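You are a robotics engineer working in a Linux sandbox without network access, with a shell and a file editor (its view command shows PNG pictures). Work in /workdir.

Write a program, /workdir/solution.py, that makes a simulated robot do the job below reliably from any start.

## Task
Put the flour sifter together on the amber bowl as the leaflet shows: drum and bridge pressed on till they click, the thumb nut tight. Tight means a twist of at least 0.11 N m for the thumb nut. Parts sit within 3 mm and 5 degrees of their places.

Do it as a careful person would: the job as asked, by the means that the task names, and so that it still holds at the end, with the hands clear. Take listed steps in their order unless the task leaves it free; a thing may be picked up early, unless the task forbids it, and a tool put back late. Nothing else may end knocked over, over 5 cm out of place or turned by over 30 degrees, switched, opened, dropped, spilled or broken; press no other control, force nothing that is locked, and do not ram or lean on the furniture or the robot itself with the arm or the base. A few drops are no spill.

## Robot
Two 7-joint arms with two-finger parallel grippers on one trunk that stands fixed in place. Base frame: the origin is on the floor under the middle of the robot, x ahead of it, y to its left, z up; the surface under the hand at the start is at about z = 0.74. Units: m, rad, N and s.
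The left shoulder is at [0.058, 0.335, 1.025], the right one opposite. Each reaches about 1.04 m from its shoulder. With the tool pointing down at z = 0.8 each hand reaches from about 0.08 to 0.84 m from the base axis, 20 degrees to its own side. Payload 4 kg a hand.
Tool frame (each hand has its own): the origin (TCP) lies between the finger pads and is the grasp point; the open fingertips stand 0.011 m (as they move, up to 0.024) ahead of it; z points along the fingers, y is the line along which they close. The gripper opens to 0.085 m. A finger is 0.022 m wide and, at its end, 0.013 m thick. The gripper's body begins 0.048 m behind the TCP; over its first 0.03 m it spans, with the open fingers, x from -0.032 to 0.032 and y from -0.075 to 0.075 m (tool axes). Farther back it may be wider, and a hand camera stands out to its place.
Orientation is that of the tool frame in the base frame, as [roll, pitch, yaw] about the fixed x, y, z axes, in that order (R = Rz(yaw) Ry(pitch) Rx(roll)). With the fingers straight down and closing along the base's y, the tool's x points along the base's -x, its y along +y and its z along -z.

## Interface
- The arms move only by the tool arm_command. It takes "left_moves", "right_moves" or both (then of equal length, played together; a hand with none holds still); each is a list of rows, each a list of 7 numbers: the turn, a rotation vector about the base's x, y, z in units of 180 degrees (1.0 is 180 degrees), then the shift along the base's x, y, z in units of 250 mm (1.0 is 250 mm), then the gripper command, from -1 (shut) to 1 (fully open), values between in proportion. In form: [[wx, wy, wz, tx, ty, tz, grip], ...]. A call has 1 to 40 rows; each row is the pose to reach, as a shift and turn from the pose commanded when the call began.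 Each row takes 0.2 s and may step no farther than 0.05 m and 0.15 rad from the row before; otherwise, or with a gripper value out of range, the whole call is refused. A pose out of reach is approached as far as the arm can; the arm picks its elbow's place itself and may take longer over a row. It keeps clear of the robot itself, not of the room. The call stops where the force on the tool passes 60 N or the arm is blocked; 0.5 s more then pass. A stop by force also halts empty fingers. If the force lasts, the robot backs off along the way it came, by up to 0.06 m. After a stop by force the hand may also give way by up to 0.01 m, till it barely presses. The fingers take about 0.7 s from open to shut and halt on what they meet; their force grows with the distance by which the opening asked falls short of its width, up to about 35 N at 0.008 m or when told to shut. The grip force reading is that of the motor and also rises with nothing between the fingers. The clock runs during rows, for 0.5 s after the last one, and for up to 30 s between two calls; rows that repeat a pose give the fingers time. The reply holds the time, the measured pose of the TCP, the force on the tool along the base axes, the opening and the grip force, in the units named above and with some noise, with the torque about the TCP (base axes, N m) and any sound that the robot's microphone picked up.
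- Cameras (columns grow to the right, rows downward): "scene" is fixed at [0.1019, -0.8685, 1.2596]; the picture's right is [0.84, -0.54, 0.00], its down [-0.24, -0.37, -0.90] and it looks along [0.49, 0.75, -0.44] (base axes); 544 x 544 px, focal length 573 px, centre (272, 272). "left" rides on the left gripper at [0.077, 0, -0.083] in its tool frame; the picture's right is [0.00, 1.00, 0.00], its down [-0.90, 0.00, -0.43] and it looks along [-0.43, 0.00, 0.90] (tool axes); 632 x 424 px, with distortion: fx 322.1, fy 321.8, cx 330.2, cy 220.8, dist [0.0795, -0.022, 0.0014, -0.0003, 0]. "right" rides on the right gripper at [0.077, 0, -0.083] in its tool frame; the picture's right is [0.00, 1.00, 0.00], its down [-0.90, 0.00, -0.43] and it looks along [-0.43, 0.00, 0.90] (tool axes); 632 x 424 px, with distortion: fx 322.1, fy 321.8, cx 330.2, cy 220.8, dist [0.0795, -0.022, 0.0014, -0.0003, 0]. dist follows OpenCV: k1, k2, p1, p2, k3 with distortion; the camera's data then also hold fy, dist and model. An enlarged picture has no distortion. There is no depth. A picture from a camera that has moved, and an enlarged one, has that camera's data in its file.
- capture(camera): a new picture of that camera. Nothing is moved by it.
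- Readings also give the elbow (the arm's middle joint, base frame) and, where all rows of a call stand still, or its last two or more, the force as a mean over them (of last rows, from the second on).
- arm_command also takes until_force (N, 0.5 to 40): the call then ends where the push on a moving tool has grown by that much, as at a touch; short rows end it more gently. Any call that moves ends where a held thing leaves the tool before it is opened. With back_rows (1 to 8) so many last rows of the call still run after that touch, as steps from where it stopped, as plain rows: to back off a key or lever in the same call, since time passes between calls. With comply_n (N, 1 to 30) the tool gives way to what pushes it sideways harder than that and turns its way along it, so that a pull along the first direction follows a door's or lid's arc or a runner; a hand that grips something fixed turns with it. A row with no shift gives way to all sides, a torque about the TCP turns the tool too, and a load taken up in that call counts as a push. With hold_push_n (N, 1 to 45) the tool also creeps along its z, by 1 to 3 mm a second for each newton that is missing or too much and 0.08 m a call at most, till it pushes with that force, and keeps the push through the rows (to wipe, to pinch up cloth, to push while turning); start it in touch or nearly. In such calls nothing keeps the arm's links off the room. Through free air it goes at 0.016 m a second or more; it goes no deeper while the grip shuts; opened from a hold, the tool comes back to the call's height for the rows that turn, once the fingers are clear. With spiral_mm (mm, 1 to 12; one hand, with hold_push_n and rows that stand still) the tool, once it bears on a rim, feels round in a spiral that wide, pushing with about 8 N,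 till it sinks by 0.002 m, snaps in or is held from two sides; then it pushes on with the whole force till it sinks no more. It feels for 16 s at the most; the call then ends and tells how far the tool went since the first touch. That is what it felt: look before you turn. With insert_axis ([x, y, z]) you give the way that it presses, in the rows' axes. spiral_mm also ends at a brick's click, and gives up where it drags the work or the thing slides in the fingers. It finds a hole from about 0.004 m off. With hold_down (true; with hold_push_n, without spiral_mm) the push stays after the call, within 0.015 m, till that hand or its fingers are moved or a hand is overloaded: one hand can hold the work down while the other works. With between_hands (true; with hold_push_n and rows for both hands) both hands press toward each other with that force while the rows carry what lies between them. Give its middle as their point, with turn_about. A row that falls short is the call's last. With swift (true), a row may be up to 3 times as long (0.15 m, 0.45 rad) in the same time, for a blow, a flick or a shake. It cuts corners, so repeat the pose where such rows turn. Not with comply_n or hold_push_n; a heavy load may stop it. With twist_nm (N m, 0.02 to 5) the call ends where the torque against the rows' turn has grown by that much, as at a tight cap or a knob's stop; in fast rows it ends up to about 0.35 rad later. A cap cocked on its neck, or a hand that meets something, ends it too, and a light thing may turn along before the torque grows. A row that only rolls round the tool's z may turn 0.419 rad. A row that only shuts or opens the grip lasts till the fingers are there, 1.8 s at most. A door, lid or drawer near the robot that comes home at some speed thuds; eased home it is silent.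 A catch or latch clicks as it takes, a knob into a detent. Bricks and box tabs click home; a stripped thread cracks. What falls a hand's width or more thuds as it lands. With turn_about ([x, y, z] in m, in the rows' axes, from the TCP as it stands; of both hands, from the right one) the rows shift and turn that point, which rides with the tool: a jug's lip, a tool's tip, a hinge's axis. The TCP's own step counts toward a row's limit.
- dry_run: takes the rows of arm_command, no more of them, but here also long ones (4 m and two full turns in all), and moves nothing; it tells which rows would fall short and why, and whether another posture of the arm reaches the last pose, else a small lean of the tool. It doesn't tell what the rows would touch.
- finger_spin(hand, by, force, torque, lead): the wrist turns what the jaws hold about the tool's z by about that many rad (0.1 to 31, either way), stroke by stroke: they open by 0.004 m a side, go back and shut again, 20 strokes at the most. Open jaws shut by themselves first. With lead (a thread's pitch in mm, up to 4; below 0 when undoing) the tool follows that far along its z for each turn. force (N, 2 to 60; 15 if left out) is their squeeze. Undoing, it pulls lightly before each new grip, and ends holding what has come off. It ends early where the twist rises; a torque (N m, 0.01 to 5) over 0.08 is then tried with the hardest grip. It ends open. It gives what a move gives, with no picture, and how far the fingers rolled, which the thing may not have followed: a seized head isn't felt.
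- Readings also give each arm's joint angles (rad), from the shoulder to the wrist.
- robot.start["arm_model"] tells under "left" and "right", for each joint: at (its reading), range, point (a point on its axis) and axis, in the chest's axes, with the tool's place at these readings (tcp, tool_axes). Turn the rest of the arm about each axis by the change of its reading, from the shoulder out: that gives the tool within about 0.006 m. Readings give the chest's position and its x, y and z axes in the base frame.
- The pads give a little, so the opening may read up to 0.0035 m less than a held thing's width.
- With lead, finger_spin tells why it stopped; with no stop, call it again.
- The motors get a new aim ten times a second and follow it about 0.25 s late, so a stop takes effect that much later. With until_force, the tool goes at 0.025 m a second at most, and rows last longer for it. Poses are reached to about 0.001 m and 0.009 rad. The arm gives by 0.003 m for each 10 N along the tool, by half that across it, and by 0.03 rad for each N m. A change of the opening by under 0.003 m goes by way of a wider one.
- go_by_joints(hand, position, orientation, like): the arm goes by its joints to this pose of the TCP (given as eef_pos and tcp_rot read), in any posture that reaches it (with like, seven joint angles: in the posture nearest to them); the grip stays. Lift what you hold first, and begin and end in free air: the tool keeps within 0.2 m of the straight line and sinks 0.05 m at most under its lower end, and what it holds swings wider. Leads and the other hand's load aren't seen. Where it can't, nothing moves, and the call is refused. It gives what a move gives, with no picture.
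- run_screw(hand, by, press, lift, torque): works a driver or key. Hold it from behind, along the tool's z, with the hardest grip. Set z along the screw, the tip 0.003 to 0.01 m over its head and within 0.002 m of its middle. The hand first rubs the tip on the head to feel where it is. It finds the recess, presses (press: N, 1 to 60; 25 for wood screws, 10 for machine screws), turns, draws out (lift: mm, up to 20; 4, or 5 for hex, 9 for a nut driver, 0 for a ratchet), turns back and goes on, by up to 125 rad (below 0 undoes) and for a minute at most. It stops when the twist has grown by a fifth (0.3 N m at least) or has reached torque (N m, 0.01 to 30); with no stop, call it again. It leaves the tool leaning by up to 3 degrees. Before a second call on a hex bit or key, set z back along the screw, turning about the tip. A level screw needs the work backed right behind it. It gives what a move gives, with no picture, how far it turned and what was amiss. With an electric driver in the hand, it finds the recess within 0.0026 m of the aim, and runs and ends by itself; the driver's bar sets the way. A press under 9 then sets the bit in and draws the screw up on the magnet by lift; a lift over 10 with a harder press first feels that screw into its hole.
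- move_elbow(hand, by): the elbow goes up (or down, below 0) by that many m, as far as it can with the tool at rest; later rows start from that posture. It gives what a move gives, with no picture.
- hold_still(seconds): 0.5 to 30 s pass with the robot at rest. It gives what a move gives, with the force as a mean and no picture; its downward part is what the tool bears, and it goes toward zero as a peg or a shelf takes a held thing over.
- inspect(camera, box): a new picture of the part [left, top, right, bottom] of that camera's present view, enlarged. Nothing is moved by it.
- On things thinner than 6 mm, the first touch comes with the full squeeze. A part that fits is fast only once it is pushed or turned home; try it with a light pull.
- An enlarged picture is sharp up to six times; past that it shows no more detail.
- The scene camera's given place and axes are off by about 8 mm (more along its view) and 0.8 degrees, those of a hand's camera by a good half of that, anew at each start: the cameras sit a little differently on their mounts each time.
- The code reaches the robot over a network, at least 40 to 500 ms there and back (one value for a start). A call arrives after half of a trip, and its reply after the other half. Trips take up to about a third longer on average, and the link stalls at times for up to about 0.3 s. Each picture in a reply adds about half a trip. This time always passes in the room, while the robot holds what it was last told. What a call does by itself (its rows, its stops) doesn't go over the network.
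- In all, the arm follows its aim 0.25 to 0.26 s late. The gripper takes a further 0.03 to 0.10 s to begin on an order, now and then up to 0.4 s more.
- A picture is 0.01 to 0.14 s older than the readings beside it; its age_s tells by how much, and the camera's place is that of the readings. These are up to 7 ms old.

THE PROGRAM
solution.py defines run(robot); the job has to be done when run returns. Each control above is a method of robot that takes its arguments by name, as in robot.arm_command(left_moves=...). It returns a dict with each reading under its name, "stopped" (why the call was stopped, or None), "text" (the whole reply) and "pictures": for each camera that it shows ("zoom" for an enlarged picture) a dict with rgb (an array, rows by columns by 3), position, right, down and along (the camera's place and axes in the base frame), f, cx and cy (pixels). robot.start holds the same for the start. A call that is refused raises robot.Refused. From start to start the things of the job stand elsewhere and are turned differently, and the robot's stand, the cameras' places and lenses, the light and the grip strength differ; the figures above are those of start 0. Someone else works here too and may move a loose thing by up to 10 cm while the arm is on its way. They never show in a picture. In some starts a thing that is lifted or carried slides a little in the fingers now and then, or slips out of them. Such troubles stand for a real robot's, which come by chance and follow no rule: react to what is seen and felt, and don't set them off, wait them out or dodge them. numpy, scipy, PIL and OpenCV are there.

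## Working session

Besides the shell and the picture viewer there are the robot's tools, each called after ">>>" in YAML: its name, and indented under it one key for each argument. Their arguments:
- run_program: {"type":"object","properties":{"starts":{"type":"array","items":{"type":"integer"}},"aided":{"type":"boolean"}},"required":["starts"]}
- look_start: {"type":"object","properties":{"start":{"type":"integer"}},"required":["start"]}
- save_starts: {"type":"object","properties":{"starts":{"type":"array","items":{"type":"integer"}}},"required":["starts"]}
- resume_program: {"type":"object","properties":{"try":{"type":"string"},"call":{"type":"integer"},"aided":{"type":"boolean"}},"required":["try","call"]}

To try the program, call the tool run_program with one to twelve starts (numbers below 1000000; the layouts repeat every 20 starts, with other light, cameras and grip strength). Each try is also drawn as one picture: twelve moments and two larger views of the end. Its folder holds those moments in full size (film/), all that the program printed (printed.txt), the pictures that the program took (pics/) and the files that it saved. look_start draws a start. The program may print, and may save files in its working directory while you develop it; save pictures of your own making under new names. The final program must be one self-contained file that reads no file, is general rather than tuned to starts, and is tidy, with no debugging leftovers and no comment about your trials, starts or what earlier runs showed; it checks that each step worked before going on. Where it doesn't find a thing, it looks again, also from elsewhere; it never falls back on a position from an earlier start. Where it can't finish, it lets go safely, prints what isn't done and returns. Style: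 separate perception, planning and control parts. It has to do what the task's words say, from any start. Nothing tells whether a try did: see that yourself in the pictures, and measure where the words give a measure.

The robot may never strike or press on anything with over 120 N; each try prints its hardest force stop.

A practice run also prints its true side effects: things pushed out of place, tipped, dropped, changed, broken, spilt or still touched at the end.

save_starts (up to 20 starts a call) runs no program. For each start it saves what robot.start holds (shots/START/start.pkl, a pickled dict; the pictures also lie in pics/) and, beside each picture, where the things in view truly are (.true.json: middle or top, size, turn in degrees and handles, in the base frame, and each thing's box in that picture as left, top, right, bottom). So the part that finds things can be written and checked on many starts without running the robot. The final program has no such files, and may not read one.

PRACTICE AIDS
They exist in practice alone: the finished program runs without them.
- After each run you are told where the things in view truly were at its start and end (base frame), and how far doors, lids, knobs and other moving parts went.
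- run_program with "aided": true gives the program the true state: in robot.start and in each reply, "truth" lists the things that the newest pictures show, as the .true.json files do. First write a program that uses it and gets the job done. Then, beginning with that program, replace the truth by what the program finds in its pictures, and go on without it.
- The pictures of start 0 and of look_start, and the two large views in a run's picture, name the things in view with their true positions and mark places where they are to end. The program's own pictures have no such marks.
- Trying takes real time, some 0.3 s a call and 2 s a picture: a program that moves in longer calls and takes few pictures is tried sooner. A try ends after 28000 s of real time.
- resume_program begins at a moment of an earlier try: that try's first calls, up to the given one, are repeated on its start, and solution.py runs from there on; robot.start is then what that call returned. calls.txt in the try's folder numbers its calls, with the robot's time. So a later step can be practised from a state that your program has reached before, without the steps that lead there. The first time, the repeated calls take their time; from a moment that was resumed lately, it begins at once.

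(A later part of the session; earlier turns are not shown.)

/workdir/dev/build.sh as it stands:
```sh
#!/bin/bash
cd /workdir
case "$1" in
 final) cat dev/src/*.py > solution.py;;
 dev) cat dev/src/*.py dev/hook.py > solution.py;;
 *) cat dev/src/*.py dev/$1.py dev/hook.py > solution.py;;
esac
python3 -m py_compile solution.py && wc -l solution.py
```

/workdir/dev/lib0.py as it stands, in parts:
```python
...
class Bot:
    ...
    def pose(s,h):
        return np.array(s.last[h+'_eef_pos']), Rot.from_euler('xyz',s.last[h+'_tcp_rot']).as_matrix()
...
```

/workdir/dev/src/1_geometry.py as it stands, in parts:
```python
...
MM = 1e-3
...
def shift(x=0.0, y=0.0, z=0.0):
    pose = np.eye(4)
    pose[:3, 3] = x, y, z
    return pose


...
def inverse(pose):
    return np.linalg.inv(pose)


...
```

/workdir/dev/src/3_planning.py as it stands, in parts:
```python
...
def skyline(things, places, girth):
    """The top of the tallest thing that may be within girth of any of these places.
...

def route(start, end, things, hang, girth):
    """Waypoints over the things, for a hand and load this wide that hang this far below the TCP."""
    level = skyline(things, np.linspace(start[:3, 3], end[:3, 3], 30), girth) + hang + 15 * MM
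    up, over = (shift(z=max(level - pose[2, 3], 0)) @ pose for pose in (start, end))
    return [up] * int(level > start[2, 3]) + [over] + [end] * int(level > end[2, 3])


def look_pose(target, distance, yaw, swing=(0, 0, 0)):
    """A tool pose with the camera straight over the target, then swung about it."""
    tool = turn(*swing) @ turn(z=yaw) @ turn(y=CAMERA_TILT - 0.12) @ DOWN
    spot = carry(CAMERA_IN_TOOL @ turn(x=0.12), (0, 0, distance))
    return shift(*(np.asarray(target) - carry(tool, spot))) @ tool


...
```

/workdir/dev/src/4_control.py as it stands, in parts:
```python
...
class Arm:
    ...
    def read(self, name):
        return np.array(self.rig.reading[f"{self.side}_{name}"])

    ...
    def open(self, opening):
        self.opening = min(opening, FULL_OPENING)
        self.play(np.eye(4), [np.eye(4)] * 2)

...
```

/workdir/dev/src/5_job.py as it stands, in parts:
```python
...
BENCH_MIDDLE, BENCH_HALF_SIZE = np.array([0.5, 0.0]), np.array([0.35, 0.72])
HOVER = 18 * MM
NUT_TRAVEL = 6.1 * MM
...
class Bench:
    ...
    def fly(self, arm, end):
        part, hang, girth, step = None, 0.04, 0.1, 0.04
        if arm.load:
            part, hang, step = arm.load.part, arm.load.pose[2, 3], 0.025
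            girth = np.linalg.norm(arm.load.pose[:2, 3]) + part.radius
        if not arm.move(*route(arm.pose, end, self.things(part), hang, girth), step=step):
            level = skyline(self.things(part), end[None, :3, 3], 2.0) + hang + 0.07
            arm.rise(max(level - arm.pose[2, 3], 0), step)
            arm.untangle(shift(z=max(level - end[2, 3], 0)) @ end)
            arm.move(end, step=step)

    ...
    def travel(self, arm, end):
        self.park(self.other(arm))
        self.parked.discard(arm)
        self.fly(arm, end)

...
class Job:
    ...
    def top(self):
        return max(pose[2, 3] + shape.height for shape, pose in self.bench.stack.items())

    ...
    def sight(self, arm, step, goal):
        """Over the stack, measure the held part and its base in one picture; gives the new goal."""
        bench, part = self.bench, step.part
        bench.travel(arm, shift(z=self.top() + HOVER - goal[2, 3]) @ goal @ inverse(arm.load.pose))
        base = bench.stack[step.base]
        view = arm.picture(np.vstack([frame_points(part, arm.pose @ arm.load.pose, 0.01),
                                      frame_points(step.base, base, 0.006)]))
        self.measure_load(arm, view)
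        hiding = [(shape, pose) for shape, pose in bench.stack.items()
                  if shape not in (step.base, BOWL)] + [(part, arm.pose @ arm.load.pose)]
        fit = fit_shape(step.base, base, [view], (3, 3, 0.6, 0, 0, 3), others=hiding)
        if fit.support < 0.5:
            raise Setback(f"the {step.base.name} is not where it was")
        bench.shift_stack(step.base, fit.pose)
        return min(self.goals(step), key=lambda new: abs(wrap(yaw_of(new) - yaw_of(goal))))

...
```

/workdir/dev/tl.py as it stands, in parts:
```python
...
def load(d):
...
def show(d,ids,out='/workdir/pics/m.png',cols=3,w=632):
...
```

```bash
cd /workdir/runs; grep -n -B6 -A12 "left the tool" 028_start312/out.txt | grep -v "fit#" | cut -c1-420 | head -60; grep ">> final" 028_start304/out.txt
```

```text
157-  c92 t184 arm_co l 11 {'until_force': 4} p[560.   90.1 779.9] f[0.0, 0.2, -0.4] w22.6 q[ 0.1  1.  -0.6  1.4  0.6  1.  -0.9] 
158-  c93 t186 arm_co l 2  p[560.1  90.2 780. ] f[0.1, 0.4, -0.3] w4.8 q[ 0.1  1.  -0.6  1.4  0.6  1.  -0.9] 
159-  c94 t187 arm_co l 4  p[560.2  90.  795.3] f[-0.1, 0.0, -1.1] w4.8 q[ 0.1  0.9 -0.6  1.4  0.6  1.  -0.9] 
162->> in hand [-0.26 -0.83  0.08  0.06  0.07  0.18]
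163:  c96 t190 arm_co l 17  p[521.2  84.  885. ] f[-0.8, -1.9, 0.4] w0.0 q[ 0.1  0.8 -0.7  1.4  0.5  1.1 -0.9] | stopped in row 9 (left hand): the held thing left the tool; the commanded pose is now the measured one
164:>> Setback: the left arm was stopped on its way: stopped in row 9 (left hand): the held thing left the tool; the commanded pose is now the measured one.
165-  c97 t191 arm_co l 2  p[522.6  85.1 885.4] f[-0.5, 0.4, -0.9] w14.1 q[ 0.1  0.8 -0.7  1.4  0.5  1.1 -0.9] 
166-  c98 t193 arm_co l 5  p[522.6  85.1 935. ] f[0.1, 0.4, -0.6] w14.1 q[ 0.1  0.7 -0.7  1.4  0.5  1.2 -0.8] 
167-  c100 t197 arm_co l 12  p[ 400.   471.6 1039.5] f[-0.4, -0.4, 0.1] w14.1 q[-1.6  0.3 -1.1  1.8 -0.1  1.2  0.5] 
168-  c103 t200 arm_co l 4  p[ 449.7  363.8 1028.7] f[-0.6, 0.0, 0.5] w14.1 q[-0.9  0.3 -1.   1.7  0.2  1.2 -0.2] 
169-  c106 t204 arm_co l 8  p[360.7 123.5 998.6] f[0.1, -0.2, -0.5] w14.1 q[ 0.6  0.5 -0.8  1.8  0.8  1.6 -1.5] 
170-  c109 t207 arm_co l 8  p[ 461.4   83.6 1053. ] f[-1.5, -0.2, -1.2] w14.1 q[-0.1  0.4 -0.9  1.5  0.3  1.2 -0.8] 
171-  c111 t211 arm_co l 14  p[370.3 559.3 999.6] f[-0.6, -0.3, 0.3] w14.1 q[-1.2  0.3 -0.8  1.7  0.3  1.2  0.4] 
172-  c113 t214 arm_co r 5  p[ 400.5 -470.9 1039.4] f[0.2, 0.3, 0.1] w85.0 q[-0.2  0.2  0.6  1.8 -0.5  1.3  1. ] 
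173-  c116 t216 arm_co r 4  p[ 449.4 -365.1 1028.7] f[0.0, 0.2, 0.6] w85.0 q[ 0.3  0.2  0.5  1.7 -0.1  1.2  0.2] 
174-  c119 t219 arm_co r 8  p[ 359.9 -122.2  998.8] f[-0.8, -0.6, -0.1] w85.0 q[ 1.5  0.4  0.5  1.8  0.5  1.3 -1.1] 
175-  c122 t222 arm_co r 8  p[ 461.8  -82.3 1052.7] f[0.0, -0.4, -0.6] w85.0 q[ 0.8  0.3  0.4  1.5 -0.3  1.3 -0.3] 
--
202-  c134 t268 arm_co l 11 {'until_force': 4} p[558.5   2.  780. ] f[0.9, 0.0, -0.1] w22.7 q[ 0.2  1.1 -0.8  1.2  0.8  1.1 -1.1] 
203-  c135 t269 arm_co l 2  p[558.8   1.7 780.3] f[0.0, -0.2, 0.0] w4.8 q[ 0.2  1.1 -0.8  1.2  0.8  1.1 -1.1] 
204-  c136 t272 arm_co l 4  p[558.6   2.1 795.5] f[-0.6, 0.4, 0.1] w4.8 q[ 0.2  1.1 -0.8  1.2  0.8  1.2 -1.1] 
207->> in hand [-0.45  0.93 -0.14  0.15 -0.1  -0.23]
208:  c138 t275 arm_co l 18  p[507.1 -15.6 885.4] f[-1.1, -0.4, 0.1] w0.0 q[ 0.2  0.9 -0.9  1.3  0.7  1.3 -1.1] | stopped in row 10 (left hand): the held thing left the tool; the commanded pose is now the measured one
209:>> Setback: the left arm was stopped on its way: stopped in row 10 (left hand): the held thing left the tool; the commanded pose is now the measured one.
210-  c139 t276 arm_co l 2  p[507.8 -14.3 885.3] f[-0.3, -0.4, -0.4] w14.0 q[ 0.2  0.9 -0.9  1.3  0.7  1.3 -1.1] 
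211-  c140 t278 arm_co l 5  p[508.1 -14.2 936. ] f[-0.4, -0.3, 0.0] w14.0 q[ 0.2  0.9 -0.9  1.2  0.7  1.4 -1.1] 
212-  c142 t282 arm_co l 14  p[ 429.9  465.6 1029.3] f[-0.3, -0.1, -0.1] w14.0 q[-1.8  0.8 -1.8  1.9  0.5  1.  -0.2] 
213-  c145 t285 arm_co l 5  p[ 538.9  363.7 1029.7] f[-0.3, -0.7, -1.0] w14.0 q[-0.8  0.7 -1.3  1.4  0.7  1.4 -0.5] 
214-  c148 t288 arm_co l 8  p[454.2 122.  998.3] f[-0.1, -1.3, -0.2] w14.0 q[ 0.4  0.7 -0.9  1.6  1.   1.7 -1.4] 
215-  c151 t291 arm_co l 8  p[ 545.8   91.8 1052.9] f[0.1, 0.2, -0.6] w14.0 q[-0.2  0.7 -1.2  1.2  0.6  1.4 -0.9] 
216-  c153 t295 arm_co l 14  p[369.  559.9 998.8] f[0.2, -0.3, -0.2] w14.0 q[-1.5  0.8 -1.6  1.7  0.8  1.5 -0.2] 
217-  c155 t298 arm_co r 6  p[ 430.2 -465.1 1030.8] f[-0.6, -0.9, -0.4] w85.0 q[-0.2  0.1  0.7  2.  -0.7  1.1  1.1] 
218-  c158 t301 arm_co r 5  p[ 538.6 -365.5 1028.3] f[0.0, 0.2, 0.1] w85.0 q[ 0.4  0.4  0.7  1.5 -0.3  1.3  0.4] 
219-  c161 t304 arm_co r 8  p[ 452.7 -121.8  998.6] f[0.4, 0.5, -0.1] w85.0 q[ 1.5  0.6  0.8  1.6  0.3  1.2 -0.7] 
220-  c164 t307 arm_co r 8  p[ 546.4  -90.7 1053.2] f[-0.4, -0.6, 0.3] w85.0 q[ 0.7  0.5  0.6  1.3 -0.5  1.4 -0.1] 
>> final {'bowl': (-142.0, 0), 'colla': (8.0, 0), 'mesh ': (103.0, 0), 'paddl': (-3.0, 1), 'crank': (-92.0, 4), 'drum': (-1.0, 0), 'bridg': (179.0, 0), 'thumb': (19.0, 1), 'yello': (-90.0, 0), 'pink ': (-90.0, 0)}
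```

```bash
cd /workdir/runs; grep -n -B8 -A14 "Setback: the paddle" 028_start301/out.txt | cut -c1-260 | head -40; grep -n "truth\|survey" 028_start301/out.txt 028_start312/out.txt| cut -c1-420
```

```text
335-  c228 t402 arm_co r 4  p[ 545.9 -244.7  830.7] f[0.6, 0.0, -0.7] w9.5 q[-0.2  0.8 -0.6  1.6  0.5  0.9  1. ] 
336-    fit#175 paddle v[58] at[ 546.  -244.1  758.3] yaw45.0 tilt0.2 d[-0.6  0.1 -0.1 -0.1  0.2 -0.1] sup0.95 col0.85
337-    fit#176 paddle v[58] at[ 546.  -244.5  757.6] yaw45.0 tilt0.5 d[-0.6 -0.3 -0.9 -0.4  0.2 -0. ] sup0.94 col0.86
338->> in hand [ 0.09 -0.62  0.13  0.16 -0.1   0.05]
339-  c230 t407 arm_co r 19  p[510.   38.9 957.8] f[-0.2, -3.1, 0.9] w10.1 q[ 0.3  0.9 -0.8  1.1  0.6  1.4  1.3] 
340-    fit#177 paddle v[59] at[509.2  39.6 885.4] yaw89.6 tilt0.3 d[-0.1  0.3 -0.   0.1 -0.  -0.1] sup0.33 col0.40
341-    fit#178 paddle v[59] at[508.2  43.8 886.4] yaw89.7 tilt3.2 d[-1.1  4.5  1.   3.3  0.5  0.1] sup0.30 col0.38
342->> in hand [0. 0. 0. 0. 0. 0.]
343:>> Setback: the paddle is not in the fingers as it was.
344-  c232 t412 arm_co r 19  p[ 544.3 -244.4  843.8] f[0.3, -1.1, 2.4] w10.1 q[-0.2  0.7 -0.6  1.6  0.5  0.9  1. ] 
345-  c233 t414 arm_co r 30 {'until_force': 3} p[ 543.6 -244.9  843.8] f[-0.3, -0.1, 0.1] w10.1 q[-0.2  0.7 -0.6  1.6  0.5  0.9  1. ] | stopped in row 3 (right hand): the force on the tool changed by as much as was asked; the commanded pose now lies on the row
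346->> seated [  32.52 -283.97  -34.68   -0.13   -0.34   45.14]
347-  c234 t415 arm_co r 2  p[ 543.5 -245.1  843.8] f[0.5, 0.2, 0.0] w27.8 q[-0.2  0.7 -0.6  1.6  0.5  0.9  1. ] 
348-  c235 t417 arm_co r 5  p[ 543.8 -246.9  893.4] f[0.4, -0.2, 0.3] w27.8 q[-0.2  0.7 -0.7  1.6  0.5  1.   1. ] 
349-  c236 t420 arm_co r 12  p[ 372.6 -560.1 1001.1] f[0.2, -0.4, -0.3] w27.8 q[-0.8  0.3 -0.3  1.7  0.1  1.2  0.6] 
350-  c238 t422 arm_co l 6  p[ 436.   465.7 1031.4] f[0.7, -0.3, -0.3] w29.4 q[-0.8  0.1 -0.1  1.9 -0.6  1.1  1. ] 
351-  c241 t425 arm_co l 5  p[ 543.6  363.6 1026.9] f[0.3, 0.6, 0.5] w29.4 q[-0.   0.4  0.1  1.4 -0.   1.2  0.1] 
352-  c244 t428 arm_co l 8  p[ 458.6  122.9 1000.1] f[0.2, -0.1, 0.2] w29.4 q[ 0.9  0.5  0.   1.6  0.7  1.3 -1. ] 
353-  c247 t431 arm_co l 8  p[ 554.3   91.3 1052.3] f[-0.3, 0.4, -1.3] w29.4 q[ 0.3  0.5 -0.1  1.2 -0.1  1.3 -0.4] 
354-  c249 t436 arm_co l 14  p[ 369.3  562.7 1002.6] f[-0.3, 0.0, 0.7] w29.4 q[-0.5  0.2  0.2  1.7 -0.   1.2  0.7] 
355-  c251 t438 arm_co r 6  p[ 434.  -463.6 1029.6] f[-1.0, -0.1, -0.4] w27.8 q[-1.1  0.2 -0.3  1.9 -0.6  1.   1. ] 
356-  c254 t441 arm_co r 5  p[ 545.8 -363.1 1029.3] f[0.9, 0.8, -0.3] w27.8 q[-0.2  0.4 -0.2  1.4  0.1  1.2  0. ] 
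357-  c257 t444 arm_co r 8  p[ 457.4 -124.7 1000.8] f[0.3, 0.3, 0.9] w27.8 q[ 0.8  0.5 -0.2  1.6  0.7  1.4 -1.1] 
028_start301/out.txt:167:>> survey {'colla': [355, 294, 744], 'mesh ': [540, 246, 743], 'drum': [382, -251, 744], 'paddl': [545, -246, 743], 'bridg': [575, 373, 744], 'crank': [329, -70, 741], 'thumb': [449, -401, 744], 'bowl': [511, 40, 741], 'tray': [459, -296, 740]}
028_start301/out.txt:208:>> survey {'colla': [357, 290, 744], 'mesh ': [540, 247, 744], 'drum': [382, -250, 744], 'paddl': [545, -245, 743], 'bridg': [575, 373, 745], 'crank': [329, -70, 741], 'thumb': [449, -401, 745], 'bowl': [511, 40, 740], 'tray': [459, -296, 740]}
028_start301/out.txt:209:>> truth {'bowl': ([0.511, 0.041, 0.77], 0), 'collar': ([0.357, 0.29, 0.757], 0), 'mesh d': ([0.54, 0.247, 0.754], 0), 'paddle': ([0.545, -0.245, 0.79], 0), 'crank': ([0.352, -0.079, 0.758], 0), 'drum': ([0.382, -0.269, 0.775], 0), 'bridge': ([0.575, 0.373, 0.756], 1), 'thumb ': ([0.449, -0.4, 0.751], 0)}
028_start301/out.txt:372:>> survey {'paddl': [542, -290, 743], 'bridg': [575, 373, 745], 'crank': [329, -70, 741], 'thumb': [449, -401, 745], 'bowl': [516, 68, 741], 'colla': [516, 68, 791], 'mesh ': [516, 68, 803], 'drum': [516, 68, 807], 'tray': [459, -296, 740]}
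028_start301/out.txt:373:>> truth {'bowl': ([0.516, 0.067, 0.77], 0), 'collar': ([0.516, 0.068, 0.803], 0), 'mesh d': ([0.516, 0.067, 0.813], 0), 'paddle': ([0.542, -0.289, 0.79], 0), 'crank': ([0.352, -0.079, 0.758], 0), 'drum': ([0.515, 0.087, 0.837], 0), 'bridge': ([0.575, 0.373, 0.756], 1), 'thumb ': ([0.449, -0.4, 0.751], 0)}
028_start312/out.txt:145:>> survey {'colla': [560, 27, 740], 'mesh ': [398, 192, 743], 'drum': [365, -315, 744], 'paddl': [350, -141, 740], 'bridg': [599, 242, 745], 'crank': [527, -129, 741], 'thumb': [602, -552, 740], 'bowl': [365, -1, 740], 'tray': [456, -347, 740]}
028_start312/out.txt:188:>> survey {'colla': [559, 64, 741], 'mesh ': [398, 192, 744], 'drum': [365, -315, 744], 'paddl': [349, -142, 740], 'bridg': [599, 242, 746], 'crank': [527, -129, 740], 'thumb': [601, -554, 739], 'bowl': [365, -1, 741], 'tray': [459, -344, 740]}
028_start312/out.txt:189:>> truth {'bowl': ([0.365, -0.001, 0.77], 0), 'collar': ([0.559, 0.064, 0.754], 1), 'mesh d': ([0.399, 0.192, 0.754], 0), 'paddle': ([0.35, -0.142, 0.786], 0), 'crank': ([0.522, -0.105, 0.758], 0), 'drum': ([0.347, -0.319, 0.775], 0), 'bridge': ([0.6, 0.242, 0.756], 1), 'thumb ': ([0.602, -0.552, 0.747], 0)}
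028_start312/out.txt:237:>> survey {'colla': [576, -41, 740], 'mesh ': [398, 192, 744], 'drum': [365, -315, 744], 'paddl': [350, -141, 741], 'bridg': [599, 242, 745], 'crank': [527, -129, 740], 'thumb': [602, -552, 740], 'bowl': [365, -1, 740], 'tray': [456, -347, 740]}
028_start312/out.txt:238:>> truth {'bowl': ([0.365, -0.001, 0.77], 0), 'collar': ([0.577, -0.041, 0.753], 0), 'mesh d': ([0.399, 0.192, 0.754], 0), 'paddle': ([0.35, -0.142, 0.786], 0), 'crank': ([0.521, -0.105, 0.758], 0), 'drum': ([0.347, -0.319, 0.775], 0), 'bridge': ([0.6, 0.242, 0.756], 1), 'thumb ': ([0.602, -0.552, 0.747], 0)}
```

```bash
cd /workdir/dev; python3 -c "
exec(open('tl.py').read())
show('/workdir/runs/028_start301',[175,177,178],cols=3,w=560)"; sed -n 325,334p ../runs/028_start301/out.txt | cut -c1-200
```

```text
  c219 t385 arm_co r 12  p[ 556.6 -348.3  889.8] f[-0.5, -0.6, 0.3] w22.8 q[-0.9  1.1 -1.   1.3  0.1  1.3  1.7] 
  c220 t386 arm_co r 2  p[ 556.7 -348.3  889.9] f[-0.1, 0.3, 1.4] w28.1 q[-0.9  1.1 -1.   1.3  0.1  1.3  1.7] 
    fit#172 paddle v[56] at[ 544.9 -245.3  743.1] yaw45.0 tilt0.1 d[ 0.2 -0.  -0.3 -0.2 -0.2  0.1] sup0.87 col0.34
  c222 t389 arm_co r 7  p[ 543.6 -245.5  917. ] f[0.3, 0.3, -0.5] w28.1 q[-0.2  0.6 -0.7  1.5  0.4  1.1  1. ] 
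  c223 t392 arm_co r 13 {'until_force': 4} p[ 543.4 -246.2  877. ] f[0.6, 0.4, 0.5] w28.1 q[-0.2  0.7 -0.7  1.6  0.5  1.   1. ] 
    fit#173 paddle v[57] at[ 544.8 -245.8  743. ] yaw45.0 tilt0.1 d[-0.1 -0.6 -0.1  0.2  0.  -0. ] sup0.89 col0.60
    fit#174 paddle v[56, 57] at[ 544.9 -245.6  743.8] yaw45.0 tilt0.0 d[ 0.1  0.3  0.8 -0.1 -0.   0. ] sup0.86 col0.46
  c225 t394 arm_co r 2  p[ 544.9 -245.   877.9] f[0.1, 0.1, 0.0] w28.1 q[-0.2  0.7 -0.7  1.6  0.5  1.   1. ] 
  c226 t399 arm_co r 21 {'until_force': 4} p[ 544.1 -246.1  815.9] f[-1.1, 0.4, 0.4] w28.1 q[-0.2  0.8 -0.6  1.6  0.5  0.9  1. ] 
  c227 t401 arm_co r 2  p[ 544.2 -246.1  816.1] f[1.6, 0.4, -0.2] w9.5 q[-0.2  0.8 -0.6  1.7  0.5  0.9  1. ] 
```

View /workdir/pics/m.png

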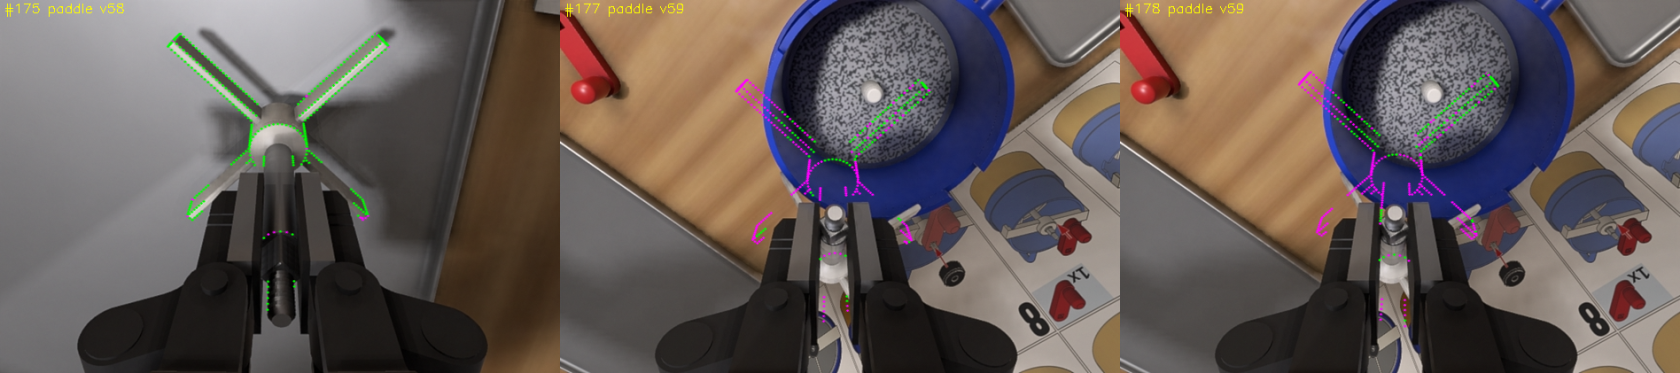

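```bash
cd /workdir/dev && cat > ed.py <<'EOF'
def sub(f,a,b,n=1):
    f='/workdir/dev/'+f
    s=open(f).read(); assert s.count(a)>=1,(f,a); assert n==0 or s.count(a)==n,(f,a,s.count(a)); open(f,'w').write(s.replace(a,b))
def between(f,a,b,new):
    f='/workdir/dev/'+f
    s=open(f).read(); i=s.index(a); j=s.index(b,i) if b else len(s); open(f,'w').write(s[:i]+new+s[j:])
EOF
python3 - <<'EOF'
from ed import *
f='src/3_planning.py'
between(f,'def route(','def look_pose','''def leeway(part, held):
    """The room to leave under a part that is held so: it may slide and droop in the fingers."""
    return 22 * MM + 0.15 * (np.linalg.norm(held[:2, 3]) + part.radius)


def route(start, end, things, hang, girth):
    """Waypoints over the things, for a hand that needs this much room below and around the TCP."""
    level = skyline(things, np.linspace(start[:3, 3], end[:3, 3], 30), girth) + hang
    up, over = (shift(z=max(level - pose[2, 3], 0)) @ pose for pose in (start, end))
    return [up] * int(level > start[2, 3]) + [over] + [end] * int(level > end[2, 3])


''')
f='src/5_job.py'
sub(f,'''        part, hang, girth, step = None, 0.04, 0.1, 0.04
        if arm.load:
            part, hang, step = arm.load.part, arm.load.pose[2, 3], 0.025
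            girth = np.linalg.norm(arm.load.pose[:2, 3]) + part.radius
''','''        part, hang, girth, step = None, 0.055, 0.1, 0.04
        if arm.load:
            part, held, step = arm.load.part, arm.load.pose, 0.025
            hang, girth = held[2, 3] + leeway(part, held), np.linalg.norm(held[:2, 3]) + part.radius
''')
sub(f,"hang + 0.07","hang + 0.05")
sub(f,'''        bench.travel(arm, shift(z=self.top() + HOVER - goal[2, 3]) @ goal @ inverse(arm.load.pose))
''','''        height = self.top() + leeway(part, arm.load.pose) - goal[2, 3]
        bench.travel(arm, shift(z=height) @ goal @ inverse(arm.load.pose))
''')
sub(f,"HOVER = 18 * MM","HOVER = 35 * MM")
EOF
./build.sh dev
```

```text
1587 solution.py
```

>>> run_program:
  starts: [305,306,307,308,309,310,311,313,314]
  aided: true

```text
start 305: the program ran to its end; ended at 793 s after 350 calls; force stops 0; side effects: none; picture: runs/029_start305/film.png
truly, at the start (base frame, m): amber bowl middle [0.467, -0.011, 0.77], turned 177.0 degrees; sifter collar middle [0.346, 0.218, 0.757], turned -141.0 degrees; mesh disc middle [0.53, 0.228, 0.754], turned -87.0 degrees; sifter paddle middle [0.523, -0.301, 0.79], turned 22.0 degrees; sifter crank middle [0.34, -0.415, 0.762], turned 12.0 degrees; sifter drum middle [0.375, -0.306, 0.775], turned 179.0 degrees; sifter bridge middle [0.436, 0.406, 0.757], turned -22.0 degrees; thumb nut middle [0.298, -0.139, 0.747], turned -141.0 degrees; mesh tray middle [0.451, 0.264, 0.746], turned -87.0 degrees; drum tray middle [0.452, -0.333, 0.746], turned -91.0 degrees; sifter leaflet middle [0.744, -0.033, 0.873], turned -89.0 degrees
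truly, at the end (base frame, m): amber bowl middle [0.465, -0.011, 0.77], turned 176.0 degrees; sifter collar middle [0.464, -0.01, 0.803], turned -142.0 degrees; mesh disc middle [0.464, -0.01, 0.813], turned -88.0 degrees; sifter paddle middle [0.465, -0.01, 0.853], turned -2.0 degrees; sifter crank middle [0.466, 0.017, 0.894], turned 88.0 degrees; sifter drum middle [0.464, -0.029, 0.837], turned 179.0 degrees; sifter bridge middle [0.464, -0.01, 0.865], turned -1.0 degrees; thumb nut middle [0.465, -0.009, 0.895], turned -141.0 degrees; drum tray middle [0.452, -0.333, 0.746], turned -91.0 degrees; mesh tray middle [0.451, 0.264, 0.746], turned -87.0 degrees
Setback: the mesh disc is not where it was.

start 306: the program ran to its end; ended at 807 s after 317 calls; force stops 0; side effects: none; picture: runs/029_start306/film.png
truly, at the start (base frame, m): amber bowl middle [0.643, 0.015, 0.77], turned -55.0 degrees; sifter collar middle [0.469, 0.223, 0.757], turned -91.0 degrees; mesh disc middle [0.648, 0.245, 0.754], turned 76.0 degrees; sifter paddle middle [0.657, -0.284, 0.79], turned 102.0 degrees; sifter crank middle [0.665, -0.461, 0.762], turned 145.0 degrees; sifter drum middle [0.462, -0.301, 0.775], turned -47.0 degrees; sifter bridge middle [0.612, 0.383, 0.757], turned 143.0 degrees; thumb nut middle [0.638, -0.521, 0.747], turned -15.0 degrees; mesh tray middle [0.547, 0.262, 0.746], turned -91.0 degrees; drum tray middle [0.549, -0.362, 0.746], turned -92.0 degrees; sifter leaflet middle [0.849, -0.03, 0.873], turned -90.0 degrees
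truly, at the end (base frame, m): amber bowl middle [0.643, 0.015, 0.77], turned -55.0 degrees; sifter collar middle [0.642, 0.016, 0.803], turned -91.0 degrees; mesh disc middle [0.642, 0.016, 0.813], turned 74.0 degrees; sifter paddle middle [0.642, 0.016, 0.853], turned 178.0 degrees; sifter crank middle [0.643, 0.043, 0.894], turned 88.0 degrees; sifter drum middle [0.642, -0.003, 0.837], turned 179.0 degrees; sifter bridge middle [0.642, 0.016, 0.865], turned 179.0 degrees; thumb nut middle [0.642, 0.017, 0.895], turned -13.0 degrees; drum tray middle [0.549, -0.362, 0.746], turned -92.0 degrees; mesh tray middle [0.547, 0.262, 0.746], turned -91.0 degrees

start 307: the program ran to its end; ended at 845 s after 341 calls; force stops 0; side effects: none; picture: runs/029_start307/film.png
truly, at the start (base frame, m): amber bowl middle [0.512, 0.109, 0.77], turned -27.0 degrees; sifter collar middle [0.425, 0.422, 0.757], turned -9.0 degrees; mesh disc middle [0.573, 0.368, 0.754], turned -92.0 degrees; sifter paddle middle [0.6, -0.172, 0.79], turned -67.0 degrees; sifter crank middle [0.531, -0.334, 0.762], turned 162.0 degrees; sifter drum middle [0.42, -0.192, 0.775], turned 176.0 degrees; sifter bridge middle [0.446, 0.552, 0.757], turned -31.0 degrees; thumb nut middle [0.456, -0.026, 0.747], turned 94.0 degrees; mesh tray middle [0.496, 0.41, 0.746], turned -92.0 degrees; drum tray middle [0.496, -0.223, 0.746], turned -94.0 degrees; sifter leaflet middle [0.796, 0.119, 0.873], turned -89.0 degrees
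truly, at the end (base frame, m): amber bowl middle [0.512, 0.108, 0.77], turned -27.0 degrees; sifter collar middle [0.513, 0.108, 0.803], turned -7.0 degrees; mesh disc middle [0.514, 0.108, 0.813], turned -89.0 degrees; sifter paddle middle [0.513, 0.108, 0.853], turned -92.0 degrees; sifter crank middle [0.512, 0.081, 0.894], turned -92.0 degrees; sifter drum middle [0.512, 0.127, 0.837], turned 3.0 degrees; sifter bridge middle [0.513, 0.108, 0.865], turned 3.0 degrees; thumb nut middle [0.513, 0.107, 0.895], turned 78.0 degrees; mesh tray middle [0.496, 0.41, 0.746], turned -92.0 degrees; drum tray middle [0.496, -0.223, 0.746], turned -94.0 degrees
Setback: the thumb nut is not where it was.

start 308: the program ran to its end; ended at 1089 s after 655 calls; force stops 0; side effects: none; picture: runs/029_start308/film.png
truly, at the start (base frame, m): amber bowl middle [0.388, 0.149, 0.77], turned 76.0 degrees; sifter collar middle [0.38, 0.377, 0.757], turned -89.0 degrees; mesh disc middle [0.547, 0.405, 0.754], turned 6.0 degrees; sifter paddle middle [0.565, 0.029, 0.786], turned -172.0 degrees; sifter crank middle [0.526, -0.298, 0.762], turned 162.0 degrees; sifter drum middle [0.319, -0.192, 0.775], turned 82.0 degrees; sifter bridge middle [0.367, 0.537, 0.757], turned 86.0 degrees; thumb nut middle [0.386, -0.297, 0.751], turned -30.0 degrees; mesh tray middle [0.457, 0.418, 0.746], turned -89.0 degrees; drum tray middle [0.442, -0.201, 0.746], turned -90.0 degrees; sifter leaflet middle [0.742, 0.11, 0.873], turned -90.0 degrees
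truly, at the end (base frame, m): amber bowl middle [0.392, 0.143, 0.77], turned 88.0 degrees; sifter collar middle [0.393, 0.143, 0.803], turned -59.0 degrees; mesh disc middle [0.393, 0.144, 0.813], turned 37.0 degrees; sifter paddle middle [0.393, 0.143, 0.853], turned -150.0 degrees; sifter crank middle [0.37, 0.129, 0.894], turned -150.0 degrees; sifter drum middle [0.408, 0.155, 0.837], turned -53.0 degrees; sifter bridge middle [0.393, 0.143, 0.865], turned 127.0 degrees; thumb nut middle [0.392, 0.143, 0.901], turned -30.0 degrees; mesh tray middle [0.457, 0.418, 0.746], turned -89.0 degrees; drum tray middle [0.442, -0.201, 0.746], turned -90.0 degrees
Setback: the paddle is not to be seen.
Setback: the bridge does not go in.
Setback: the crank's knob cannot be held.
Setback: the crank's knob cannot be held.
Setback: the crank's knob cannot be held.
Setback: the crank's knob cannot be held.
Setback: the crank's knob cannot be held.
Setback: the crank's knob cannot be held.
Not done: fitting the thumb nut

start 309: the program ran to its end; ended at 779 s after 355 calls; force stops 0; side effects: none; picture: runs/029_start309/film.png
truly, at the start (base frame, m): amber bowl middle [0.454, 0.103, 0.77], turned 141.0 degrees; sifter collar middle [0.296, 0.352, 0.757], turned 45.0 degrees; mesh disc middle [0.479, 0.45, 0.754], turned 11.0 degrees; sifter paddle middle [0.464, -0.179, 0.79], turned 89.0 degrees; sifter crank middle [0.484, -0.279, 0.762], turned 3.0 degrees; sifter drum middle [0.301, -0.242, 0.775], turned 17.0 degrees; sifter bridge middle [0.327, 0.508, 0.755], turned 11.0 degrees; thumb nut middle [0.307, 0.053, 0.747], turned 57.0 degrees; mesh tray middle [0.408, 0.433, 0.746], turned -90.0 degrees; drum tray middle [0.399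, -0.204, 0.746], turned -87.0 degrees; sifter leaflet middle [0.693, 0.134, 0.873], turned -89.0 degrees
truly, at the end (base frame, m): amber bowl middle [0.454, 0.103, 0.77], turned 141.0 degrees; sifter collar middle [0.456, 0.103, 0.803], turned 45.0 degrees; mesh disc middle [0.456, 0.104, 0.813], turned 13.0 degrees; sifter paddle middle [0.456, 0.103, 0.853], turned 87.0 degrees; sifter crank middle [0.454, 0.076, 0.894], turned -92.0 degrees; sifter drum middle [0.455, 0.122, 0.837], turned 1.0 degrees; sifter bridge middle [0.456, 0.103, 0.865], turned 1.0 degrees; thumb nut middle [0.455, 0.102, 0.895], turned 59.0 degrees; mesh tray middle [0.408, 0.433, 0.746], turned -90.0 degrees; drum tray middle [0.399, -0.204, 0.746], turned -87.0 degrees
Setback: the collar is not where it was.

start 310: the program ran to its end; ended at 898 s after 372 calls; force stops 0; side effects: none; picture: runs/029_start310/film.png
truly, at the start (base frame, m): amber bowl middle [0.36, 0.087, 0.77], turned 59.0 degrees; sifter collar middle [0.28, 0.438, 0.757], turned -88.0 degrees; mesh disc middle [0.479, 0.422, 0.754], turned 134.0 degrees; sifter paddle middle [0.457, -0.184, 0.79], turned 87.0 degrees; sifter crank middle [0.346, -0.367, 0.758], turned 167.0 degrees; sifter drum middle [0.33, -0.159, 0.775], turned 179.0 degrees; sifter bridge middle [0.483, 0.214, 0.751], turned 176.0 degrees; thumb nut middle [0.501, -0.377, 0.747], turned -18.0 degrees; drum tray middle [0.407, -0.187, 0.746], turned -91.0 degrees; mesh tray middle [0.389, 0.419, 0.746], turned -91.0 degrees; sifter leaflet middle [0.695, 0.092, 0.873], turned -91.0 degrees
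truly, at the end (base frame, m): amber bowl middle [0.36, 0.087, 0.77], turned 59.0 degrees; sifter collar middle [0.361, 0.086, 0.803], turned -87.0 degrees; mesh disc middle [0.361, 0.087, 0.813], turned 140.0 degrees; sifter paddle middle [0.361, 0.086, 0.853], turned 88.0 degrees; sifter crank middle [0.359, 0.059, 0.894], turned -92.0 degrees; sifter drum middle [0.361, 0.105, 0.837], turned 2.0 degrees; sifter bridge middle [0.361, 0.086, 0.865], turned -178.0 degrees; thumb nut middle [0.361, 0.085, 0.895], turned -15.0 degrees; mesh tray middle [0.389, 0.419, 0.746], turned -91.0 degrees
Setback: the drum is not where it was.

start 311: the program ran to its end; ended at 786 s after 340 calls; force stops 0; side effects: none; picture: runs/029_start311/film.png
truly, at the start (base frame, m): amber bowl middle [0.576, -0.087, 0.77], turned 143.0 degrees; sifter collar middle [0.439, 0.273, 0.757], turned 74.0 degrees; mesh disc middle [0.636, 0.182, 0.754], turned 95.0 degrees; sifter paddle middle [0.642, -0.337, 0.79], turned -89.0 degrees; sifter crank middle [0.621, -0.524, 0.762], turned 178.0 degrees; sifter drum middle [0.48, -0.415, 0.775], turned 8.0 degrees; sifter bridge middle [0.627, 0.344, 0.755], turned -17.0 degrees; thumb nut middle [0.625, -0.439, 0.751], turned -86.0 degrees; drum tray middle [0.542, -0.395, 0.746], turned -92.0 degrees; mesh tray middle [0.544, 0.24, 0.746], turned -91.0 degrees; sifter leaflet middle [0.836, -0.065, 0.873], turned -90.0 degrees
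truly, at the end (base frame, m): amber bowl middle [0.576, -0.086, 0.77], turned 143.0 degrees; sifter collar middle [0.575, -0.085, 0.803], turned 72.0 degrees; mesh disc middle [0.575, -0.087, 0.813], turned 92.0 degrees; sifter paddle middle [0.575, -0.086, 0.853], turned -92.0 degrees; sifter crank middle [0.577, -0.059, 0.894], turned 87.0 degrees; sifter drum middle [0.574, -0.104, 0.837], turned 179.0 degrees; sifter bridge middle [0.575, -0.085, 0.865], turned -1.0 degrees; thumb nut middle [0.575, -0.085, 0.895], turned -88.0 degrees; drum tray middle [0.542, -0.395, 0.746], turned -92.0 degrees; mesh tray middle [0.544, 0.24, 0.746], turned -91.0 degrees
Setback: the bridge is not where it was.

start 313: the program ran to its end; ended at 735 s after 294 calls; force stops 0; side effects: none; picture: runs/029_start313/film.png
truly, at the start (base frame, m): amber bowl middle [0.589, 0.014, 0.77], turned 98.0 degrees; sifter collar middle [0.413, 0.244, 0.757], turned -89.0 degrees; mesh disc middle [0.585, 0.229, 0.754], turned -15.0 degrees; sifter paddle middle [0.59, -0.365, 0.79], turned 29.0 degrees; sifter crank middle [0.4, -0.103, 0.758], turned -139.0 degrees; sifter drum middle [0.433, -0.242, 0.775], turned 174.0 degrees; sifter bridge middle [0.519, 0.494, 0.751], turned -13.0 degrees; thumb nut middle [0.632, -0.501, 0.747], turned 158.0 degrees; mesh tray middle [0.491, 0.285, 0.746], turned -89.0 degrees; drum tray middle [0.51, -0.295, 0.746], turned -90.0 degrees; sifter leaflet middle [0.792, 0.01, 0.873], turned -90.0 degrees
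truly, at the end (base frame, m): amber bowl middle [0.588, 0.014, 0.77], turned 98.0 degrees; sifter collar middle [0.587, 0.014, 0.803], turned -91.0 degrees; mesh disc middle [0.586, 0.014, 0.813], turned -18.0 degrees; sifter paddle middle [0.587, 0.014, 0.853], turned -3.0 degrees; sifter crank middle [0.589, 0.041, 0.894], turned 87.0 degrees; sifter drum middle [0.586, -0.005, 0.837], turned 179.0 degrees; sifter bridge middle [0.587, 0.014, 0.865], turned -1.0 degrees; thumb nut middle [0.587, 0.015, 0.895], turned 155.0 degrees; drum tray middle [0.51, -0.295, 0.746], turned -90.0 degrees; mesh tray middle [0.491, 0.285, 0.746], turned -89.0 degrees

start 314: the program ran to its end; ended at 795 s after 360 calls; force stops 0; side effects: none; picture: runs/029_start314/film.png
truly, at the start (base frame, m): amber bowl middle [0.454, 0.078, 0.77], turned -15.0 degrees; sifter collar middle [0.409, 0.368, 0.757], turned -6.0 degrees; mesh disc middle [0.598, 0.354, 0.754], turned -173.0 degrees; sifter paddle middle [0.579, -0.1, 0.79], turned 19.0 degrees; sifter crank middle [0.539, -0.273, 0.762], turned -25.0 degrees; sifter drum middle [0.419, -0.151, 0.775], turned 179.0 degrees; sifter bridge middle [0.525, 0.232, 0.751], turned 8.0 degrees; thumb nut middle [0.548, -0.369, 0.747], turned -151.0 degrees; mesh tray middle [0.497, 0.417, 0.746], turned -91.0 degrees; drum tray middle [0.496, -0.179, 0.746], turned -91.0 degrees; sifter leaflet middle [0.794, 0.118, 0.873], turned -91.0 degrees
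truly, at the end (base frame, m): amber bowl middle [0.454, 0.078, 0.77], turned -15.0 degrees; sifter collar middle [0.455, 0.077, 0.803], turned -8.0 degrees; mesh disc middle [0.456, 0.077, 0.813], turned -171.0 degrees; sifter paddle middle [0.455, 0.077, 0.853], turned -1.0 degrees; sifter crank middle [0.455, 0.05, 0.894], turned -91.0 degrees; sifter drum middle [0.455, 0.096, 0.837], turned 0.0 degrees; sifter bridge middle [0.455, 0.077, 0.865], turned 0.0 degrees; thumb nut middle [0.455, 0.076, 0.895], turned -152.0 degrees; mesh tray middle [0.497, 0.417, 0.746], turned -91.0 degrees
Setback: the collar is not where it was.
```

```bash
cd /workdir/dev; python3 sm.py '029*'
```

```text
== 029_start305 cal0.3 cal0.3 cal1.2 cal1.2 |coll-l |mesh-l [Setback: the mesh disc is not where it was.] |mesh-l |drum-r <snap> |padd-r |brid-l <snap> |cran-r c0.0/1.1/7.7 |thum-l |thum-r r15.3 r15.7 r7.52! c0.0/-5.5/0.9 cr-pa 0 cr-dr -1 tilts [0, 0, 0, 1, 4, 0, 0, 1] [Done:] cpu 59 MB 326
== 029_start306 cal0.8 cal0.8 cal1.3 cal1.3 |coll-l |mesh-l |drum-r <snap> |padd-r |brid-l <snap> |cran-r c0.0/0.7/8.1 |thum-r |thum-r r13.4 r15.5 r9.77! c0.0/-5.1/0.2 cr-pa 0 cr-dr -1 tilts [0, 0, 0, 1, 4, 0, 0, 1] [Done:] cpu 51 MB 313
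== 029_start307 cal0.7 cal0.6 cal0.6 cal0.6 |coll-l i1.0/8.0/1.2 |mesh-l |drum-r <snap> |padd-r |brid-l i2.0/0.1/0.3 i0.6/-0.4/5.3 s1.1/3.3/0.3 <snap> |cran-r c0.0/1.7/9.5 |thum-r [Setback: the thumb nut is not where it was.] |thum-r |thum-l r16.5 r15.7 r5.74! c0.0/-5.9/0.7 cr-pa 0 cr-dr -5 tilts [0, 0, 0, 1, 4, 0, 0, 1] [Done:] cpu 50 MB 249
== 029_start308 cal0.8 cal0.6 cal1.1 cal1.1 |coll-l |mesh-l |drum-r <snap> [Setback: the paddle is not to be seen.] |padd-l s1.2/4.6/0.4 i1.1/4.0/0.2 |brid-l i1.1/-0.9/3.8 s1.1/9.1/0.2 s0.8/9.2/0.6 s2.3/7.9/0.5 s1.1/8.2/0.4 s3.2/8.0/0.3 s0.7/7.9/0.3 s2.2/8.1/0.5 [Setback: the bridge does not go in.] s391.9/-108.0/92.3~~~~~~~~~ SHORT |brid-l <snap> |cran-r i2.1/12.8/5.1 s0.4/2.0/0.3 c0.0/-0.1/3.3 |thum-r |thum-l SHORT SHORT [Setback: the crank's knob cannot be held.] |thum-l SHORT SHORT [Setback: the crank's knob cannot be held.] |thum-l SHORT SHORT [Setback: the crank's knob cannot be held.] |thum-l SHORT SHORT [Setback: the crank's knob cannot be held.] |thum-l SHORT SHORT [Setback: the crank's knob cannot be held.] |thum-l SHORT SHORT [Setback: the crank's knob cannot be held.] [Not done: fitting the thumb nut] cpu 91 MB 320
== 029_start309~~~~~~~~~~~~~~ cal0.9 cal0.9 cal0.7 cal0.7 |coll-l [Setback: the collar is not where it was.] |coll-l |mesh-l |drum-r <snap> |padd-r |brid-l <snap> |cran-r c0.0/1.4/7.7 |thum-l |thum-l r16.2 r15.7 r6.63! c0.0/-5.9/0.8 cr-pa 1 cr-dr -3 tilts [0, 0, 0, 1, 4, 0, 0, 1] [Done:] cpu 63 MB 320
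== 029_start310 cal0.4 cal0.4 cal0.6 cal0.6 |coll-l |mesh-l |drum-r [Setback: the drum is not where it was.] |drum-r i2.0/0.3/0.6 <snap> |padd-r |brid-l <snap> |cran-r c0.0/1.9/9.0 |thum-r s0.8/4.3/0.4 |thum-l r17.2 r15.7 r5.56! c0.0/-6.4/2.1 cr-pa 0 cr-dr -4 tilts [0, 0, 0, 1, 4, 0, 0, 1] [Done:] cpu 59 MB 313
== 029_start311 cal0.9 cal0.9 cal0.8 cal0.7 |coll-l |mesh-l |drum-r <snap> |padd-r |brid-l [Setback: the bridge is not where it was.] |brid-l <snap> |cran-r c0.0/2.0/8.7 |thum-r |thum-r r13.7 r15.7 r8.86! c0.0/-6.2/0.9 cr-pa -1 cr-dr -2 tilts [0, 0, 0, 1, 4, 0, 0, 1] [Done:] cpu 56 MB 321
== 029_start313 cal0.7 cal0.8 cal0.7 cal0.8 |coll-l |mesh-l |drum-r <snap> |padd-r |brid-l <snap> |cran-r c0.0/1.8/8.7 |thum-r |thum-r r16.5 r15.7 r6.61! c0.0/-5.4/1.1 cr-pa 0 cr-dr -2 tilts [0, 0, 0, 1, 4, 0, 0, 1] [Done:] cpu 43 MB 244
== 029_start314~~~~~~~ cal0.3 cal0.3 cal0.4 cal0.4 |coll-l [Setback: the collar is not where it was.] |coll-l |mesh-l |drum-r <snap> |padd-r |brid-l <snap> |cran-r c0.0/1.6/7.8 |thum-r |thum-l r16.7 r15.7 r6.63! c0.0/-5.5/0.8 cr-pa 0 cr-dr -1 tilts [0, 0, 0, 1, 4, 0, 0, 1] [Done:] cpu 51 MB 249
```

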